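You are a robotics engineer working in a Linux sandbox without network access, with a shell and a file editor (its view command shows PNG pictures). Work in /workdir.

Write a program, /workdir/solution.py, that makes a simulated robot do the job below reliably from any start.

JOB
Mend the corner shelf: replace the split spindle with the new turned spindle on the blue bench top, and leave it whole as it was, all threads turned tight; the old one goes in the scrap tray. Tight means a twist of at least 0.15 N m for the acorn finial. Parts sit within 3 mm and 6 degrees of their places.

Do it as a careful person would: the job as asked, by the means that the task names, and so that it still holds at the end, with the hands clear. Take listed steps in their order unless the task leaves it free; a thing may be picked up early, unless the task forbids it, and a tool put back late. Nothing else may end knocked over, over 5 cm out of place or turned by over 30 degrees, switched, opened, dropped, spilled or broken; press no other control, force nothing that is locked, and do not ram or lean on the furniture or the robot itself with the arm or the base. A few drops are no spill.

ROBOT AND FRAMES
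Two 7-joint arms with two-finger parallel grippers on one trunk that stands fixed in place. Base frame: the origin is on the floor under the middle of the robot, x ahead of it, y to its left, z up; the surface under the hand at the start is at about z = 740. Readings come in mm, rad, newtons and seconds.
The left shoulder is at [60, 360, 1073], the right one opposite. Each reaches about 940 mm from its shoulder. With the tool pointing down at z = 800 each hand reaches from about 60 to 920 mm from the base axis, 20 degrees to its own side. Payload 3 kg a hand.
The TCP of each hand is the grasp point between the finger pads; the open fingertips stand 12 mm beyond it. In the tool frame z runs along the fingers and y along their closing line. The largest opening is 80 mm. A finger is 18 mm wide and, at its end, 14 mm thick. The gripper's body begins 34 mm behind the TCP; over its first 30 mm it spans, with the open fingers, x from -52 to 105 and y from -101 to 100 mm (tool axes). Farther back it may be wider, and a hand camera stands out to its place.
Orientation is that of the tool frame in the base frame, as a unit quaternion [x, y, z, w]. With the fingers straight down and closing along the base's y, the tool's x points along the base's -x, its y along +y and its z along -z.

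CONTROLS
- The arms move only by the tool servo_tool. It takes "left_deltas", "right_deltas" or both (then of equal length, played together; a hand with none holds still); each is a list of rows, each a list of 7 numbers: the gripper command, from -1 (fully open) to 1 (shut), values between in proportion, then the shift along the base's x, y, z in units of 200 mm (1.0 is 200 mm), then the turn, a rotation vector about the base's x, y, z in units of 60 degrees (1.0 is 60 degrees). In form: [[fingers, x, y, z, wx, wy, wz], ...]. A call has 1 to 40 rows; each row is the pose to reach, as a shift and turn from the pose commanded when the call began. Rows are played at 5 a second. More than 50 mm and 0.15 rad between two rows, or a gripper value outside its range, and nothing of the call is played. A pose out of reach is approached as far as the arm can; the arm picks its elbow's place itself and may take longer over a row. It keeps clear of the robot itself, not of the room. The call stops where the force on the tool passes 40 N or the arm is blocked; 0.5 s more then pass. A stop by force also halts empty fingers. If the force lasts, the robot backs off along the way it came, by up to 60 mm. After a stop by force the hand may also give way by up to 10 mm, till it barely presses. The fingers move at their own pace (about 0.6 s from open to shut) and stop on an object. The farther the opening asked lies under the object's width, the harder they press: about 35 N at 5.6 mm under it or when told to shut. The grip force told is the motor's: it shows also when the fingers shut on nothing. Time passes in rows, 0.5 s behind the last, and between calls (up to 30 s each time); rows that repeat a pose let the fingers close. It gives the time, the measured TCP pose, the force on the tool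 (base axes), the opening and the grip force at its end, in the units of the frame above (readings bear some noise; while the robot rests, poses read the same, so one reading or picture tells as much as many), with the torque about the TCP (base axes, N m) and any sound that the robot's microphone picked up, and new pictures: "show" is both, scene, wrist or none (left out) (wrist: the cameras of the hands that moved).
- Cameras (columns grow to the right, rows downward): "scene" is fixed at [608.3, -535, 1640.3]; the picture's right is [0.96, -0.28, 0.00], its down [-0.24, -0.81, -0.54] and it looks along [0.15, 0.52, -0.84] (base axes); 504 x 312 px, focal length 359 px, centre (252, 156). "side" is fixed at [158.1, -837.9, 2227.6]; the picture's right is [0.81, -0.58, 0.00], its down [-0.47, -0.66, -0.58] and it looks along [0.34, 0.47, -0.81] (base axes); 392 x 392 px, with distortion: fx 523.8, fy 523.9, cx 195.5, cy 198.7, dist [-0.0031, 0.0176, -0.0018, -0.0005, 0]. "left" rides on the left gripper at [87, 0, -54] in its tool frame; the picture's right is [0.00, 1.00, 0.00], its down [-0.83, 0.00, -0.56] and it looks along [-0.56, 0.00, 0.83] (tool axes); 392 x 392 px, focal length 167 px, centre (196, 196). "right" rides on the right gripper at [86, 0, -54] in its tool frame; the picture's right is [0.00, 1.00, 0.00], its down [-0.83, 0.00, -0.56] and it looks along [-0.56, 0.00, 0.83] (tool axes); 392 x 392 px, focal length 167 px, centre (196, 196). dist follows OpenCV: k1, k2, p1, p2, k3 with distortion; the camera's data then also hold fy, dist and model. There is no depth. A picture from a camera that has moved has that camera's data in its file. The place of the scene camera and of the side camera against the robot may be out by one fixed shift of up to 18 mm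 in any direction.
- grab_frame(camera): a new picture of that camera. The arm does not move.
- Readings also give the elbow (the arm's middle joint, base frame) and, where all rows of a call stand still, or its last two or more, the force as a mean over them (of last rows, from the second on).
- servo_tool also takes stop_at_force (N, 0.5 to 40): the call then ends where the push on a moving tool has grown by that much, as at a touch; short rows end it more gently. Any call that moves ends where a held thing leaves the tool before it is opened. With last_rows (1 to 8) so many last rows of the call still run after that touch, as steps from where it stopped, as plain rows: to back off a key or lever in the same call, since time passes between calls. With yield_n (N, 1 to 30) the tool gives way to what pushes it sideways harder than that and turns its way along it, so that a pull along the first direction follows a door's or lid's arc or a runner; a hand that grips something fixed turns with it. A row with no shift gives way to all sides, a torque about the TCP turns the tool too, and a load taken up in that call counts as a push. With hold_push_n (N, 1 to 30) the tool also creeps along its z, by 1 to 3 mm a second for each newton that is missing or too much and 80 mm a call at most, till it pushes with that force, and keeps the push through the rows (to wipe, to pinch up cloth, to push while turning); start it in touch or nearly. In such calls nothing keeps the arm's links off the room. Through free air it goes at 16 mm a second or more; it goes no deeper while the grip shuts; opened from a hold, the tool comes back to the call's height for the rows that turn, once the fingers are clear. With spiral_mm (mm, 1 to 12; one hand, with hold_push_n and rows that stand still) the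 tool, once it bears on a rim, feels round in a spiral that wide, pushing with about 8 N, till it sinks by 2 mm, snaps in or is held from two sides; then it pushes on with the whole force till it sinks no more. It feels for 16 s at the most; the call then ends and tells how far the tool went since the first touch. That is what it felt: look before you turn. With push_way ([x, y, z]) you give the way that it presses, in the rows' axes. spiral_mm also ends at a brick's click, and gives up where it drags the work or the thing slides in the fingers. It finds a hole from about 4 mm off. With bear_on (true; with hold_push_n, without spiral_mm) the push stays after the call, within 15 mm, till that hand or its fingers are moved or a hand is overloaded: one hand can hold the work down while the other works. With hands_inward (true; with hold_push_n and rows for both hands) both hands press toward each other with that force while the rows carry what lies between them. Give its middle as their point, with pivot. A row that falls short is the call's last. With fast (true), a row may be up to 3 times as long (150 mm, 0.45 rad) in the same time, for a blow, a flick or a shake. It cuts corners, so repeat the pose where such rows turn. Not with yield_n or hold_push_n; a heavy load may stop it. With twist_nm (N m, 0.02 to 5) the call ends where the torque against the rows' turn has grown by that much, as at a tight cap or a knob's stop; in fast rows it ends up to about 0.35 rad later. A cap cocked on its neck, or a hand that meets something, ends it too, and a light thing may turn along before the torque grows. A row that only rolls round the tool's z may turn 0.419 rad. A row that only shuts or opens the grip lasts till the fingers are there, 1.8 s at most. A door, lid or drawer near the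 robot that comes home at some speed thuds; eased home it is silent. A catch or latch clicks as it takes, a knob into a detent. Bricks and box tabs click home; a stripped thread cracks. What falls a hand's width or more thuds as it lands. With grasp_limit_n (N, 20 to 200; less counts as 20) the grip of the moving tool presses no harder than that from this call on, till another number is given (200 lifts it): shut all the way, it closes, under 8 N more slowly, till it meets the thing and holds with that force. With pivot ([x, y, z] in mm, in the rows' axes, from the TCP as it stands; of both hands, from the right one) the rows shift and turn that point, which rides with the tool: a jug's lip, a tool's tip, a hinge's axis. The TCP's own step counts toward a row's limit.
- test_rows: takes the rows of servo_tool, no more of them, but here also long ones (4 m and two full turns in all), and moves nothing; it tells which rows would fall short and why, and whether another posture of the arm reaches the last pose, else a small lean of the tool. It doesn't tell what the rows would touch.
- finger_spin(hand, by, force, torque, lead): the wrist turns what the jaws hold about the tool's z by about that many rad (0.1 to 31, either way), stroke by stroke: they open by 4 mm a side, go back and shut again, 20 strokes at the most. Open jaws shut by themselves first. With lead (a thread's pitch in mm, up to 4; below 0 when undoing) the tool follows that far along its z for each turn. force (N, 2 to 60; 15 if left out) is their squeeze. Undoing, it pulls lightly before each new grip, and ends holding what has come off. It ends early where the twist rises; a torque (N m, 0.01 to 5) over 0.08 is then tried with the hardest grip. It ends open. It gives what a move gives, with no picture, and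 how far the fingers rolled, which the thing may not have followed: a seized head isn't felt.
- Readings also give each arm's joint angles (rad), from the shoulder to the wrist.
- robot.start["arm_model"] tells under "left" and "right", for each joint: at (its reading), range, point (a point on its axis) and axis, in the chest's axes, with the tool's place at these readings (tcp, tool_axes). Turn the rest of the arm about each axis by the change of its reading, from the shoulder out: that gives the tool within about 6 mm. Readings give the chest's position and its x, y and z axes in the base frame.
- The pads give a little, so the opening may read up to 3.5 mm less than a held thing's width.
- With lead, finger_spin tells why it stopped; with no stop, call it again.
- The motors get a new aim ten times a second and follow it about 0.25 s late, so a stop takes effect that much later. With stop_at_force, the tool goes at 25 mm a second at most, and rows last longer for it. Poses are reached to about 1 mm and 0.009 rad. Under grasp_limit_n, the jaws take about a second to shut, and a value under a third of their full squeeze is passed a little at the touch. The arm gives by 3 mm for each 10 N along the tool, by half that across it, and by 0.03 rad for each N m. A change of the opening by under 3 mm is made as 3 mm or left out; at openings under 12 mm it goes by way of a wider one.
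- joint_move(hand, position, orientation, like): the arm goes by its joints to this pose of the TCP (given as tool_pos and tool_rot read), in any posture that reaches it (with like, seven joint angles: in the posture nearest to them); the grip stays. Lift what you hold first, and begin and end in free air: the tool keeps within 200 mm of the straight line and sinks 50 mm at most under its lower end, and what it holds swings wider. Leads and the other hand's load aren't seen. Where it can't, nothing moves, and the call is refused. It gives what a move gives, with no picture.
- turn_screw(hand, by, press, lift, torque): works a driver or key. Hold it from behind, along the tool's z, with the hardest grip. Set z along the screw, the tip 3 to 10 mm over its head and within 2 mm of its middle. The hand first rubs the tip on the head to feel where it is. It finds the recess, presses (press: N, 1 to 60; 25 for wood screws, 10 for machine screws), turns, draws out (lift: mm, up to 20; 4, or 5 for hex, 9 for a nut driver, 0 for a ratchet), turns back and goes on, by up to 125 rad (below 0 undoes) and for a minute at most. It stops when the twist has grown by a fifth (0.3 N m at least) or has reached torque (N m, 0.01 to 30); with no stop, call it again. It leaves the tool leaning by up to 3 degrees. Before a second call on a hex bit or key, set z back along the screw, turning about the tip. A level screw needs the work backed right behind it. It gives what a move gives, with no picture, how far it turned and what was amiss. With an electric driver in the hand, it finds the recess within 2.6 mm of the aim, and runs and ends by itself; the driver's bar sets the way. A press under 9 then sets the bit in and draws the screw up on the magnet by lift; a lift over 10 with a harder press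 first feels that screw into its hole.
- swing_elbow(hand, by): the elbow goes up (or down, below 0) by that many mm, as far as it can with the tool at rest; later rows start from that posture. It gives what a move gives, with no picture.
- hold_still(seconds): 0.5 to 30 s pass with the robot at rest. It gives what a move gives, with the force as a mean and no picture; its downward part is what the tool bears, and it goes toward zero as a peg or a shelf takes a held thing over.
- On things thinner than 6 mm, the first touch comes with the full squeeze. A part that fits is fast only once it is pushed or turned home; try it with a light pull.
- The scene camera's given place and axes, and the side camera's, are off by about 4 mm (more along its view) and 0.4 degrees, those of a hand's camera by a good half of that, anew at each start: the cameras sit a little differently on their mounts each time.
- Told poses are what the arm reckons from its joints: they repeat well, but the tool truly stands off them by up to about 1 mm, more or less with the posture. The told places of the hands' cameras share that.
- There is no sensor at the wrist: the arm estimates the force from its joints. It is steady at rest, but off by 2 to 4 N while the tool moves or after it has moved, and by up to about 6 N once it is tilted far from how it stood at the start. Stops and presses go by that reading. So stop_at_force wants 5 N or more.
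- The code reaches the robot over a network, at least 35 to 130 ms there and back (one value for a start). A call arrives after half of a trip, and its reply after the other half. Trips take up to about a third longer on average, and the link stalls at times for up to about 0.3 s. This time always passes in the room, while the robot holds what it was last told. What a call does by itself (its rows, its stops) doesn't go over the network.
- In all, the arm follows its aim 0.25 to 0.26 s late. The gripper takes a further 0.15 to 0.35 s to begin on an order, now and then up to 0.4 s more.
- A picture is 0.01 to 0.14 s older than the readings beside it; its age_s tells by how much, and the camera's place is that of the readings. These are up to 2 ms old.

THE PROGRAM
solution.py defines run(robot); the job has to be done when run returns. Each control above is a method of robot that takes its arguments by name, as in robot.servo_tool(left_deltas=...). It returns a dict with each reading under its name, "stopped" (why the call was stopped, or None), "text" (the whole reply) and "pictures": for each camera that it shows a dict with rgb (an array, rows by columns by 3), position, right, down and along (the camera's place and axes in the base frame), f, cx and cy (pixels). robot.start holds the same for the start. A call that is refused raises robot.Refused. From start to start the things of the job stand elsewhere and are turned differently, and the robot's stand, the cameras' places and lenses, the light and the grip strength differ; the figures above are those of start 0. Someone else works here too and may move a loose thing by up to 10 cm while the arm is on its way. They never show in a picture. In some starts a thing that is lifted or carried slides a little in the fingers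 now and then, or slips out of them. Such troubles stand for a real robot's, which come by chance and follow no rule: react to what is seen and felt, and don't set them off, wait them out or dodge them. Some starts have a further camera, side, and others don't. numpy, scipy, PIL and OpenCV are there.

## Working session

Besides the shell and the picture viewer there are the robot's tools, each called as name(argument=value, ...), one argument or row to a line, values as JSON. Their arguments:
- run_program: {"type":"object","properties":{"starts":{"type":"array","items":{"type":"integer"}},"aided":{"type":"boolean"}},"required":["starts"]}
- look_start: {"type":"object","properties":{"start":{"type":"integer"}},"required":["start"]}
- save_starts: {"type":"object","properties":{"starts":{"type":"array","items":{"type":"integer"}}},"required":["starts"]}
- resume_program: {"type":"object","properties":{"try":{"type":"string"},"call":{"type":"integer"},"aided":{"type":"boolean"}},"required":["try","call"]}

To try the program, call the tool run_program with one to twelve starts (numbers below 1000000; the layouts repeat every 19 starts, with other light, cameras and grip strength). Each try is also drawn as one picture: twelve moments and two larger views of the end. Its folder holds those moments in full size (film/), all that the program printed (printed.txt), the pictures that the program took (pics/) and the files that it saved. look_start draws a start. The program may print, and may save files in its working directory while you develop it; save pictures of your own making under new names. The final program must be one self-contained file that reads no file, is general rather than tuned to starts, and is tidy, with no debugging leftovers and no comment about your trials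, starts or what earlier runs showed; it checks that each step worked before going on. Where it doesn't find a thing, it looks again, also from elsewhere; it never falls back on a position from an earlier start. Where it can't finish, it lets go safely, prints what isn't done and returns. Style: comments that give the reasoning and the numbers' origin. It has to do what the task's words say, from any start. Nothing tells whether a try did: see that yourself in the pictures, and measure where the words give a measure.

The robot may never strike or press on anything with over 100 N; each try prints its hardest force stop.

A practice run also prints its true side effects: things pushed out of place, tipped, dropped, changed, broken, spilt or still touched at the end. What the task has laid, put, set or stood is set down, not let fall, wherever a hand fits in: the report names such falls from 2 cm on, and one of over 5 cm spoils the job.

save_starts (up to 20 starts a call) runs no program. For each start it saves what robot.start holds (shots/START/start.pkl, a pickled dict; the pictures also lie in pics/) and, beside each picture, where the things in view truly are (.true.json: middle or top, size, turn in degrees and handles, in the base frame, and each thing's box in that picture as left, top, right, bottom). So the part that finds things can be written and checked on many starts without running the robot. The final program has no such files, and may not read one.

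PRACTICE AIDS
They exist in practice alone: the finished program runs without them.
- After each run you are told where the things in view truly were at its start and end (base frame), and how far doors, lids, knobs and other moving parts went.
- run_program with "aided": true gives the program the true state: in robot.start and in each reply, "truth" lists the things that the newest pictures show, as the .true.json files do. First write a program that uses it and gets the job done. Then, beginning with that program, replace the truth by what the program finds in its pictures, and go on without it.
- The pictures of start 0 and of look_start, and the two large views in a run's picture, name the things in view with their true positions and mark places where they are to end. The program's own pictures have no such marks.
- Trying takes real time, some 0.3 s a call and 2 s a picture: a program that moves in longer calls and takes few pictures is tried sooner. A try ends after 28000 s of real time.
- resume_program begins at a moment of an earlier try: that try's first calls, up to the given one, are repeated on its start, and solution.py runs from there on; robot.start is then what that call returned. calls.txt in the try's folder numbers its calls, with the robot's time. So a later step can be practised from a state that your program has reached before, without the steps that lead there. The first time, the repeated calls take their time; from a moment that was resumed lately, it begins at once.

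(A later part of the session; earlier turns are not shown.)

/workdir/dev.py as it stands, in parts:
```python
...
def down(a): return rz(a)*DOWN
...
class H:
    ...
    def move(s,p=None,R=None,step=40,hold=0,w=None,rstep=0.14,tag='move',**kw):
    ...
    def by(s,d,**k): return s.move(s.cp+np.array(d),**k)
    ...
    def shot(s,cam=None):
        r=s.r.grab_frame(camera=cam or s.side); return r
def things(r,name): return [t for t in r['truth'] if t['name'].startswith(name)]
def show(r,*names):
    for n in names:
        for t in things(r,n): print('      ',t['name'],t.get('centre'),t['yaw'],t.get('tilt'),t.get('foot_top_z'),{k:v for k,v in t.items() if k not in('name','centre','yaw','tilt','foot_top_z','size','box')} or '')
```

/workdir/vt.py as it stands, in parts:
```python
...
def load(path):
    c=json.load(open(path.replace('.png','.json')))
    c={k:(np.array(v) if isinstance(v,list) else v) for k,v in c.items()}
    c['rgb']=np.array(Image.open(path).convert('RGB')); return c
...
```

```bash
cd /workdir && grep -v "^left\|^chest" runs/004_start1/printed.txt | cut -c1-200| grep -v "acorn finial \[6" | sed -n 8,45p; cat > solution.py <<'E'
import sys; sys.path.insert(0,'/workdir')
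from dev import *
def near(r,p): 
    t=min(things(r,'acorn'),key=lambda t:np.linalg.norm(np.array(t['centre'])-p)); g=things(r,'gall')[0]
    print('     ',t['centre'],t['yaw'],t['tilt'],g['centre'],g['yaw'],g['tilt'])
def run(robot):
    t0=time.time()
    h=H(robot,'right')
    f=np.array([508,-225,857.])
    h.move(f+[0,0,50],down(0),w=40,hold=2)
    h.move(f+[0,0,1],hold=2)
    for i in range(14):
        h.move(w=0,grasp_limit_n=200 if i==0 else 20,tag='shut')
        h.move(h.cp+[0,0,0.5],R=down(3.1),rstep=0.41,tag='turn',hold=2)
        if i<7: near(h.shot(),f)
        if i>=7:
            h.by([0,0,3],hold=2,tag='pull')
            near(h.shot(),f)
            h.by([0,0,-3],hold=2,tag='back')
        h.move(w=36,tag='open')
        h.move(R=down(0),rstep=0.41,tag='ret')
    show(h.shot(),'acorn','gall')
    print(time.time()-t0)
E
```

```text
right_grip_width: 40.0
right_gripper_force: 0.2
right_joint angles: [0.112, 0.044, 0.182, 2.503, -0.014, 0.595, 0.304]
right_elbow: [152.9, -334.9, 1385.0]
right joints allow a turn about the tool's z of: [1.745, -3.84]
3.9 move p [ 508.2 -224.3  906.7] e [ 0.2  0.7 -0.3] [1.2 4.3 4.3] yaw 94.8 F [0.1, 1.5, -1.9] T [-0.1, -0.18, -0.12] w 40.0 0.2  
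5.5 move p [ 508.2 -224.5  906.7] e [ 0.2  0.5 -0.3] [-1.8 -2.2  5.7] yaw -170.6 F [-0.6, -0.5, -0.6] T [0.07, -0.08, -0.24] w 40.0 0.1  
clock: 5.5
right_tool_pos: [508.2, -224.5, 906.7]
right_tool_rot: [0.997, 0.082, 0.001, 0.001]
right_ft_force: [-0.6, -0.5, -0.6]
right_wrist_torque: [0.07, -0.08, -0.24]
right_grip_width: 40.0
right_gripper_force: 0.1
right_joint angles: [0.021, 0.044, 0.271, 2.503, -0.024, 0.593, -2.993]
right_elbow: [153.1, -335.9, 1384.9]
right joints allow a turn about the tool's z of: [5.061, -0.524]
6.9 move p [ 508.1 -224.9  857.9] e [ 0.1  0.1 -0.1] [-1.8 -2.2 -2.3] yaw -171.1 F [-1.2, -0.8, 0.4] T [0.02, -0.28, -0.28] w 40.0 0.1  
8.2 shut p [ 508. -225.  858.] e [0. 0. 0.] [-1.8 -2.2 -2.3] yaw -171.1 F [-1.5, -0.4, 0.5] T [-0.03, -0.25, -0.32] w 24.1 33.1  
10.4 turn p [ 508. -225.  859.] e [0.  0.  0.5] [ 0.2 -2.  -3.6] yaw 11.3 F [-2.9, -0.1, -1.7] T [0.03, -0.37, -0.03] w 0.0 25.3 stopped in row 10 (right hand): the held thing left the tool; the comma
       acorn finial [714.0, -154.0, 857.0] 110.0 0 [838.0, 876.0] 
       acorn finial [529.0, -220.0, 857.0] 72.0 0 [838.0, 876.0] 
       galleried corner shelf [585.0, -93.0, 793.0] 110.0 0 [740.0, 845.0] 
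11.8 open p [ 508. -225.  859.] e [0. 0. 0.] [0. 0. 0.] yaw 11.3 F [-2.4, 0.4, -1.6] T [-0.02, -0.36, -0.05] w 36.0 0.0  
14.2 ret p [ 507.7 -225.3  859. ] e [-0.3 -0.3  0. ] [3.8 2.3 3.7] yaw -170.7 F [-0.2, 1.2, -0.6] T [-0.2, -0.1, -0.14] w 36.0 0.0  
16.2 shut p [ 508.  -225.2  859.1] e [ 0.  -0.2  0.1] [2.  0.2 3.7] yaw -170.7 F [-0.9, 1.3, -0.8] T [-0.17, -0.18, -0.12] w 0.0 6.6  
18.8 turn p [ 508.2 -224.7  859.4] e [ 0.2  0.3 -0.1] [ 4.2 -1.6 -1.7] yaw 11.4 F [-0.4, 0.2, -0.9] T [-0.03, -0.22, -0.09] w 0.0 6.5  
       acorn finial [496.0, -181.0, 857.0] 61.0 0 [838.0, 876.0] 
       galleried corner shelf [576.0, -67.0, 793.0] 98.0 0 [740.0, 845.0] 
20.2 open p [ 508.2 -224.7  859.3] e [ 0.2  0.3 -0.2] [ 4.2 -1.6  0.3] yaw 11.5 F [-0.3, 0.5, -0.9] T [-0.07, -0.21, -0.1] w 36.0 0.0  
22.5 ret p [ 508.5 -225.4  859.6] e [ 0.5 -0.4  0.1] [2.  0.2 3.7] yaw -170.7 F [-2.3, -1.1, -2.7] T [0.2, -0.31, 0.0] w 36.0 0.2  
24.6 shut p [ 508.4 -225.1  859.5] e [ 0.4 -0.1  0. ] [2.  0.2 1.7] yaw -170.8 F [-2.2, -1.5, -2.6] T [0.23, -0.3, 0.04] w 0.0 1.4  
27.2 turn p [ 508.1 -225.3  859.9] e [ 0.1 -0.3 -0.1] [2.  0.2 0.3] yaw 11.5 F [-2.0, 0.1, -2.7] T [-0.06, -0.31, -0.13] w 0.0 0.9  
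       acorn finial [496.0, -181.0, 857.0] 61.0 0 [838.0, 876.0] 
       galleried corner shelf [576.0, -67.0, 793.0] 98.0 0 [740.0, 845.0] 
28.7 open p [ 508.1 -225.2  859.9] e [ 0.1 -0.2 -0.1] [2.  0.2 0.3] yaw 11.5 F [-1.9, 0.1, -2.4] T [-0.07, -0.31, -0.13] w 36.0 0.1  
31.0 ret p [ 508.3 -224.9  860.1] e [0.3 0.1 0.1] [-4.  -0.3  5.7] yaw -170.6 F [-0.8, 1.1, -2.2] T [0.15, -0.28, -0.16] w 36.0 0.0  
33.2 shut p [ 508.3 -225.1  860.1] e [ 0.3 -0.1  0.1] [-4.  -0.3  1.7] yaw -170.8 F [-0.5, 0.9, -1.9] T [0.19, -0.29, -0.18] w 0.0 6.9  
```

run_program(
  starts=[1],
  aided=true,
)

```text
start 1: the program ran to its end; ended at 129 s after 87 calls; force stops 0; side effects: none; picture: runs/005_start1/film.png
truly, at the start (base frame, mm): galleried corner shelf middle [561.0, -96.0, 793.0], turned 111.0 degrees; turned spindle middle [674.0, -108.0, 790.0], turned 111.0 degrees; turned spindle middle [615.0, -360.0, 789.0], turned -90.0 degrees; turned spindle middle [638.0, -16.0, 790.0], turned 111.0 degrees; turned spindle middle [646.0, -172.0, 790.0], turned 111.0 degrees; turned spindle middle [600.0, -190.0, 790.0], turned 111.0 degrees; turned spindle middle [554.0, -207.0, 790.0], turned 111.0 degrees; lower gallery rail middle [656.0, -60.0, 829.0], turned 111.0 degrees; upper gallery rail middle [598.0, -190.0, 829.0], turned -159.0 degrees; acorn finial middle [692.0, -154.0, 857.0], turned 111.0 degrees; acorn finial middle [620.0, 30.0, 857.0], turned 111.0 degrees; acorn finial middle [508.0, -225.0, 857.0], turned 111.0 degrees; split spindle middle [656.0, -62.0, 790.0], turned 111.0 degrees; scrap tray top [615.0, 230.0, 744.0], turned -90.0 degrees; scrap tray middle [615.0, 230.0, 757.0], turned -90.0 degrees
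truly, at the end (base frame, mm): galleried corner shelf middle [560.0, -97.0, 793.0], turned 111.0 degrees; turned spindle middle [673.0, -108.0, 790.0], turned 112.0 degrees; turned spindle middle [615.0, -360.0, 789.0], turned -90.0 degrees; turned spindle middle [637.0, -16.0, 790.0], turned 112.0 degrees; turned spindle middle [645.0, -172.0, 790.0], turned 111.0 degrees; turned spindle middle [599.0, -190.0, 790.0], turned 111.0 degrees; turned spindle middle [553.0, -208.0, 790.0], turned 111.0 degrees; lower gallery rail middle [654.0, -60.0, 829.0], turned 111.0 degrees; upper gallery rail middle [597.0, -191.0, 829.0], turned -159.0 degrees; acorn finial middle [691.0, -154.0, 857.0], turned 111.0 degrees; acorn finial middle [619.0, 29.0, 857.0], turned 111.0 degrees; acorn finial middle [508.0, -225.0, 863.0], turned 79.0 degrees; split spindle middle [655.0, -62.0, 790.0], turned 112.0 degrees; scrap tray top [615.0, 230.0, 744.0], turned -90.0 degrees; scrap tray middle [615.0, 230.0, 757.0], turned -90.0 degrees; shelf leaflet middle [925.0, -209.0, 873.0], turned -102.0 degrees
0, -96.0, 793.0] 111.0 0
104.8 back p [ 507.9 -225.   864.1] e [-0.1  0.   0.1] [-0.1 -4.   1.6] yaw 177.7 F [-0.9, -1.2, -1.8] T [0.04, -0.27, -0.24] w 24.8 17.7  
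106.0 open p [ 507.9 -225.   864.1] e [-0.1  0.   0.1] [-0.1 -4.   1.6] yaw 177.7 F [0.4, 0.3, -1.4] T [0.02, -0.21, -0.25] w 36.0 0.0  
108.4 ret p [ 507.9 -225.   863.6] e [-0.1  0.  -0.4] [-2.  2. -2.] yaw -0.1 F [0.1, 0.1, -1.7] T [0.05, -0.2, -0.06] w 36.0 0.1  
109.8 shut p [ 507.5 -224.9  863.7] e [-0.5  0.1 -0.3] [0. 0. 0.] yaw 0.0 F [0.1, 0.2, -2.0] T [0.0, -0.21, -0.05] w 24.8 18.9  
112.5 turn p [ 507.5 -224.7  864. ] e [-0.5  0.3 -0.5] [-0.  -0.  -2.4] yaw 177.5 F [-1.0, 0.0, -1.1] T [-0.08, -0.18, -0.04] w 24.8 18.0  
113.7 pull p [ 508.  -225.1  867.4] e [ 0.  -0.1 -0.1] [ 0.   2.  -2.4] yaw 177.5 F [-0.7, 0.0, -0.9] T [-0.06, -0.14, -0.06] w 24.8 18.6  
      [508.0, -226.0, 866.0] -98.0 0 [560.0, -97.0, 793.0] 111.0 0
115.1 back p [ 507.9 -225.3  864.1] e [-0.1 -0.3 -0.4] [ 0.   2.  -2.4] yaw 177.5 F [-1.1, 0.8, -0.2] T [-0.21, -0.25, -0.07] w 24.8 18.1  
116.1 open p [ 507.9 -225.3  864.1] e [-0.1 -0.3 -0.4] [ 0.   2.  -2.4] yaw 177.5 F [-1.1, 0.8, -0.1] T [-0.21, -0.25, -0.07] w 36.0 0.1  
118.4 ret p [ 507.9 -224.9  864.4] e [-0.1  0.1 -0.1] [ 0. -4. -8.] yaw -0.5 F [-1.9, 0.8, -0.5] T [-0.11, -0.34, -0.12] w 36.0 0.1  
119.8 shut p [ 507.9 -224.9  864.4] e [-0.1  0.1 -0.1] [ 0. -4.  0.] yaw 0.0 F [-2.2, 0.4, -0.5] T [-0.04, -0.32, -0.07] w 24.8 18.7  
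122.5 turn p [ 507.5 -225.1  864.5] e [-0.5 -0.1 -0.5] [ 0.   2.  -0.4] yaw 177.6 F [-0.7, 0.6, -1.5] T [-0.05, -0.22, -0.09] w 24.8 18.2  
123.7 pull p [ 507.6 -225.   867.5] e [-0.4  0.  -0.5] [ 0.   2.  -2.4] yaw 177.5 F [0.0, 1.0, -2.0] T [-0.12, -0.21, -0.04] w 24.8 18.7  
      [508.0, -226.0, 866.0] 79.0 0 [560.0, -97.0, 793.0] 111.0 0
125.1 back p [ 507.4 -225.1  865. ] e [-0.6 -0.1  0. ] [ 0.   2.  -2.4] yaw 177.5 F [0.1, 0.7, -2.5] T [-0.01, -0.15, 0.02] w 24.8 17.8  
126.3 open p [ 507.4 -225.1  865. ] e [-0.6 -0.1  0. ] [ 0.   2.  -2.4] yaw 177.5 F [0.2, 0.7, -2.5] T [-0.02, -0.14, 0.03] w 35.6 0.2  
128.7 ret p [ 507.7 -224.9  864.8] e [-0.3  0.1 -0.2] [-2. -4. -6.] yaw -0.3 F [-0.8, 0.5, 0.7] T [0.02, -0.13, -0.2] w 35.6 0.1  
       acorn finial [691.0, -154.0, 857.0] 111.0 0 [838.0, 876.0] 
       acorn finial [619.0, 29.0, 857.0] 111.0 0 [838.0, 876.0] 
       acorn finial [508.0, -225.0, 863.0] 79.0 0 [844.0, 882.0] 
       galleried corner shelf [560.0, -97.0, 793.0] 111.0 0 [740.0, 845.0] 
308.9068524837494
```

```bash
cd /workdir && grep -E "^  |turn|pull" runs/005_start1/printed.txt | cut -c1-170| head -36
```

```text
7.5 turn p [ 508.  -224.4  858. ] e [ 0.   0.6 -0.5] [0.  2.  5.6] yaw 177.9 F [1.9, 2.0, -1.7] T [0.11, -0.09, -0.03] w 24.5 33.4  
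      [507.0, -225.0, 858.0] -71.0 0 [560.0, -96.0, 793.0] 111.0 0
15.0 turn p [ 506.9 -225.4  858.8] e [-1.1 -0.4 -0.2] [2.1 6.  5.6] yaw 177.9 F [-3.4, -1.3, -0.4] T [-0.06, -0.32, -0.13] w 24.5 17.9  
      [508.0, -226.0, 858.0] 106.0 0 [560.0, -97.0, 793.0] 111.0 0
22.6 turn p [ 507.6 -225.2  859.7] e [-0.4 -0.2  0.2] [ 2.1  6.  -2.4] yaw 177.5 F [-3.5, 1.3, -0.7] T [0.0, -0.31, -0.02] w 24.5 19.4  
      [508.0, -226.0, 859.0] -77.0 0 [560.0, -97.0, 793.0] 111.0 0
30.1 turn p [ 507.3 -225.4  860.2] e [-0.7 -0.4  0.2] [ 2.   2.  -0.4] yaw 177.6 F [-2.0, -3.3, 0.0] T [0.2, -0.04, -0.07] w 24.5 19.3  
      [508.0, -226.0, 859.0] 102.0 0 [560.0, -97.0, 793.0] 111.0 0
37.8 turn p [ 507.6 -225.1  860.9] e [-0.4 -0.1  0.4] [-1.9  4.  -4.4] yaw 177.4 F [-2.7, -2.1, -0.8] T [0.03, -0.12, -0.28] w 24.5 18.1  
      [507.0, -226.0, 860.0] -80.0 0 [560.0, -97.0, 793.0] 111.0 0
45.2 turn p [ 507.5 -225.1  861.4] e [-0.5 -0.1  0.4] [ 4.   1.9 -0.4] yaw 177.6 F [-3.7, -2.7, -0.3] T [-0.11, -0.24, -0.19] w 24.5 18.5  
      [508.0, -226.0, 860.0] 98.0 0 [560.0, -97.0, 793.0] 111.0 0
53.1 turn p [ 508.2 -224.8  861.8] e [0.2 0.2 0.3] [ 4.   1.9 -0.4] yaw 177.6 F [0.1, 1.7, -1.9] T [-0.04, -0.31, -0.06] w 24.8 19.4  
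      [508.0, -225.0, 861.0] -84.0 0 [560.0, -96.0, 793.0] 111.0 0
61.0 turn p [ 507.7 -224.9  862. ] e [-0.3  0.1  0. ] [0.  2.  1.6] yaw 177.7 F [-0.6, 0.9, 0.5] T [-0.22, -0.24, -0.08] w 24.8 18.4  
62.2 pull p [ 507.8 -224.6  863.5] e [-0.2  0.4 -1.5] [ 0.1  6.  -0.4] yaw 177.6 F [-0.3, 1.9, -4.0] T [-0.11, -0.13, -0.01] w 24.8 18.2  
      [508.0, -225.0, 863.0] 93.0 0 [560.0, -96.0, 793.0] 111.0 0
71.3 turn p [ 507.4 -224.9  862.5] e [-0.6  0.1  0. ] [-2.   0.   5.6] yaw 177.9 F [-4.5, -1.5, -0.3] T [-0.06, -0.42, -0.07] w 24.8 18.5  
72.6 pull p [ 507.3 -224.7  864.1] e [-0.7  0.3 -1.4] [-1.9  4.  -0.4] yaw 177.6 F [-1.0, 1.6, -4.9] T [0.06, -0.25, -0.02] w 24.8 18.0  
      [508.0, -225.0, 863.0] -89.0 0 [560.0, -97.0, 793.0] 111.0 0
81.7 turn p [ 507.8 -225.1  862.9] e [-0.2 -0.1 -0.1] [4.  1.9 1.6] yaw 177.7 F [-0.1, 1.7, -1.9] T [-0.1, 0.0, -0.17] w 24.8 18.4  
82.9 pull p [ 508.  -224.7  864.3] e [ 0.   0.3 -1.7] [2.1 6.  1.6] yaw 177.7 F [0.3, 3.3, -6.2] T [-0.15, 0.07, -0.21] w 24.8 18.5  
      [508.0, -225.0, 864.0] 89.0 0 [560.0, -97.0, 793.0] 111.0 0
91.8 turn p [ 507.8 -225.4  863.3] e [-0.2 -0.4 -0.2] [-0.  -0.   7.6] yaw 178.1 F [-4.8, -0.8, -0.4] T [-0.05, -0.42, -0.16] w 24.8 18.4  
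93.0 pull p [ 507.8 -224.7  864.9] e [-0.2  0.3 -1.6] [-2.   2.   1.6] yaw 177.7 F [-2.3, 2.0, -5.9] T [-0.1, -0.36, -0.19] w 24.8 18.5  
      [508.0, -225.0, 864.0] -93.0 0 [560.0, -96.0, 793.0] 111.0 0
102.2 turn p [ 508.2 -224.7  864.2] e [0.2 0.3 0.2] [-0.  -2.   1.6] yaw 177.7 F [0.3, 1.1, -1.3] T [-0.12, -0.27, -0.05] w 24.8 18.5  
103.4 pull p [ 507.9 -224.5  865.5] e [-0.1  0.5 -1.5] [-2.   2.   1.6] yaw 177.7 F [-0.2, 2.1, -5.9] T [-0.04, -0.21, -0.1] w 24.8 17.8  
      [507.0, -225.0, 865.0] 85.0 0 [560.0, -96.0, 793.0] 111.0 0
112.5 turn p [ 507.5 -224.7  864. ] e [-0.5  0.3 -0.5] [-0.  -0.  -2.4] yaw 177.5 F [-1.0, 0.0, -1.1] T [-0.08, -0.18, -0.04] w 24.8 18.0  
113.7 pull p [ 508.  -225.1  867.4] e [ 0.  -0.1 -0.1] [ 0.   2.  -2.4] yaw 177.5 F [-0.7, 0.0, -0.9] T [-0.06, -0.14, -0.06] w 24.8 18.6  
      [508.0, -226.0, 866.0] -98.0 0 [560.0, -97.0, 793.0] 111.0 0
122.5 turn p [ 507.5 -225.1  864.5] e [-0.5 -0.1 -0.5] [ 0.   2.  -0.4] yaw 177.6 F [-0.7, 0.6, -1.5] T [-0.05, -0.22, -0.09] w 24.8 18.2  
123.7 pull p [ 507.6 -225.   867.5] e [-0.4  0.  -0.5] [ 0.   2.  -2.4] yaw 177.5 F [0.0, 1.0, -2.0] T [-0.12, -0.21, -0.04] w 24.8 18.7  
      [508.0, -226.0, 866.0] 79.0 0 [560.0, -97.0, 793.0] 111.0 0
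       acorn finial [691.0, -154.0, 857.0] 111.0 0 [838.0, 876.0] 
```

```bash
cd /workdir && cat >> dev.py <<'E'
class Rec:
    "robot wrapper that logs every reply"
    def __init__(s,r):
        s._r=r; s.start=r.start; s.Refused=r.Refused; s._f=open('log.pkl','wb'); s._put('start',{},r.start)
    def _put(s,n,k,v):
        import cv2
        v=dict(v)
        if v.get('pictures'):
            v['pictures']={c:{**p,'rgb':cv2.imencode('.png',p['rgb'])[1]} for c,p in v['pictures'].items()}
        pickle.dump((n,k,v),s._f); s._f.flush()
    def __getattr__(s,n):
        def f(**k):
            v=getattr(s._r,n)(**k); s._put(n,k,v); return v
        return f
def readlog(d):
    import cv2
    out=[]
    with open(d+'/log.pkl','rb') as f:
        while True:
            try: n,k,v=pickle.load(f)
            except Exception: break
            for p in (v.get('pictures') or {}).values(): p['rgb']=cv2.imdecode(p['rgb'],1)
            out.append((n,k,v))
    return out
E
cat > solution.py <<'E'
import sys; sys.path.insert(0,'/workdir')
from dev import *
def run(robot):
    t0=time.time()
    robot=Rec(robot)
    h=H(robot,'right')
    sh=things(robot.start,'gall')[0]; c=np.array(sh['centre']); a=np.radians(sh['yaw'])
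    h.move([560,-150,1120],down(0),hold=1); r=h.shot()
    show(r,'shelf leaf','gall')
    b=a-np.radians(135); b=(b+np.pi)%(2*np.pi)-np.pi
    for d,z in((-1.2,960),(0,930),(1.2,960),(2.8,960)):
        u=np.array([np.cos(b+d),np.sin(b+d)])
        h.move([*(c[:2]+u*15),z],down(b+d),hold=2); r=h.shot()
        show(r,'shelf leaf')
    print(time.time()-t0,time.ctime())
E
```

```text
(no output)
```

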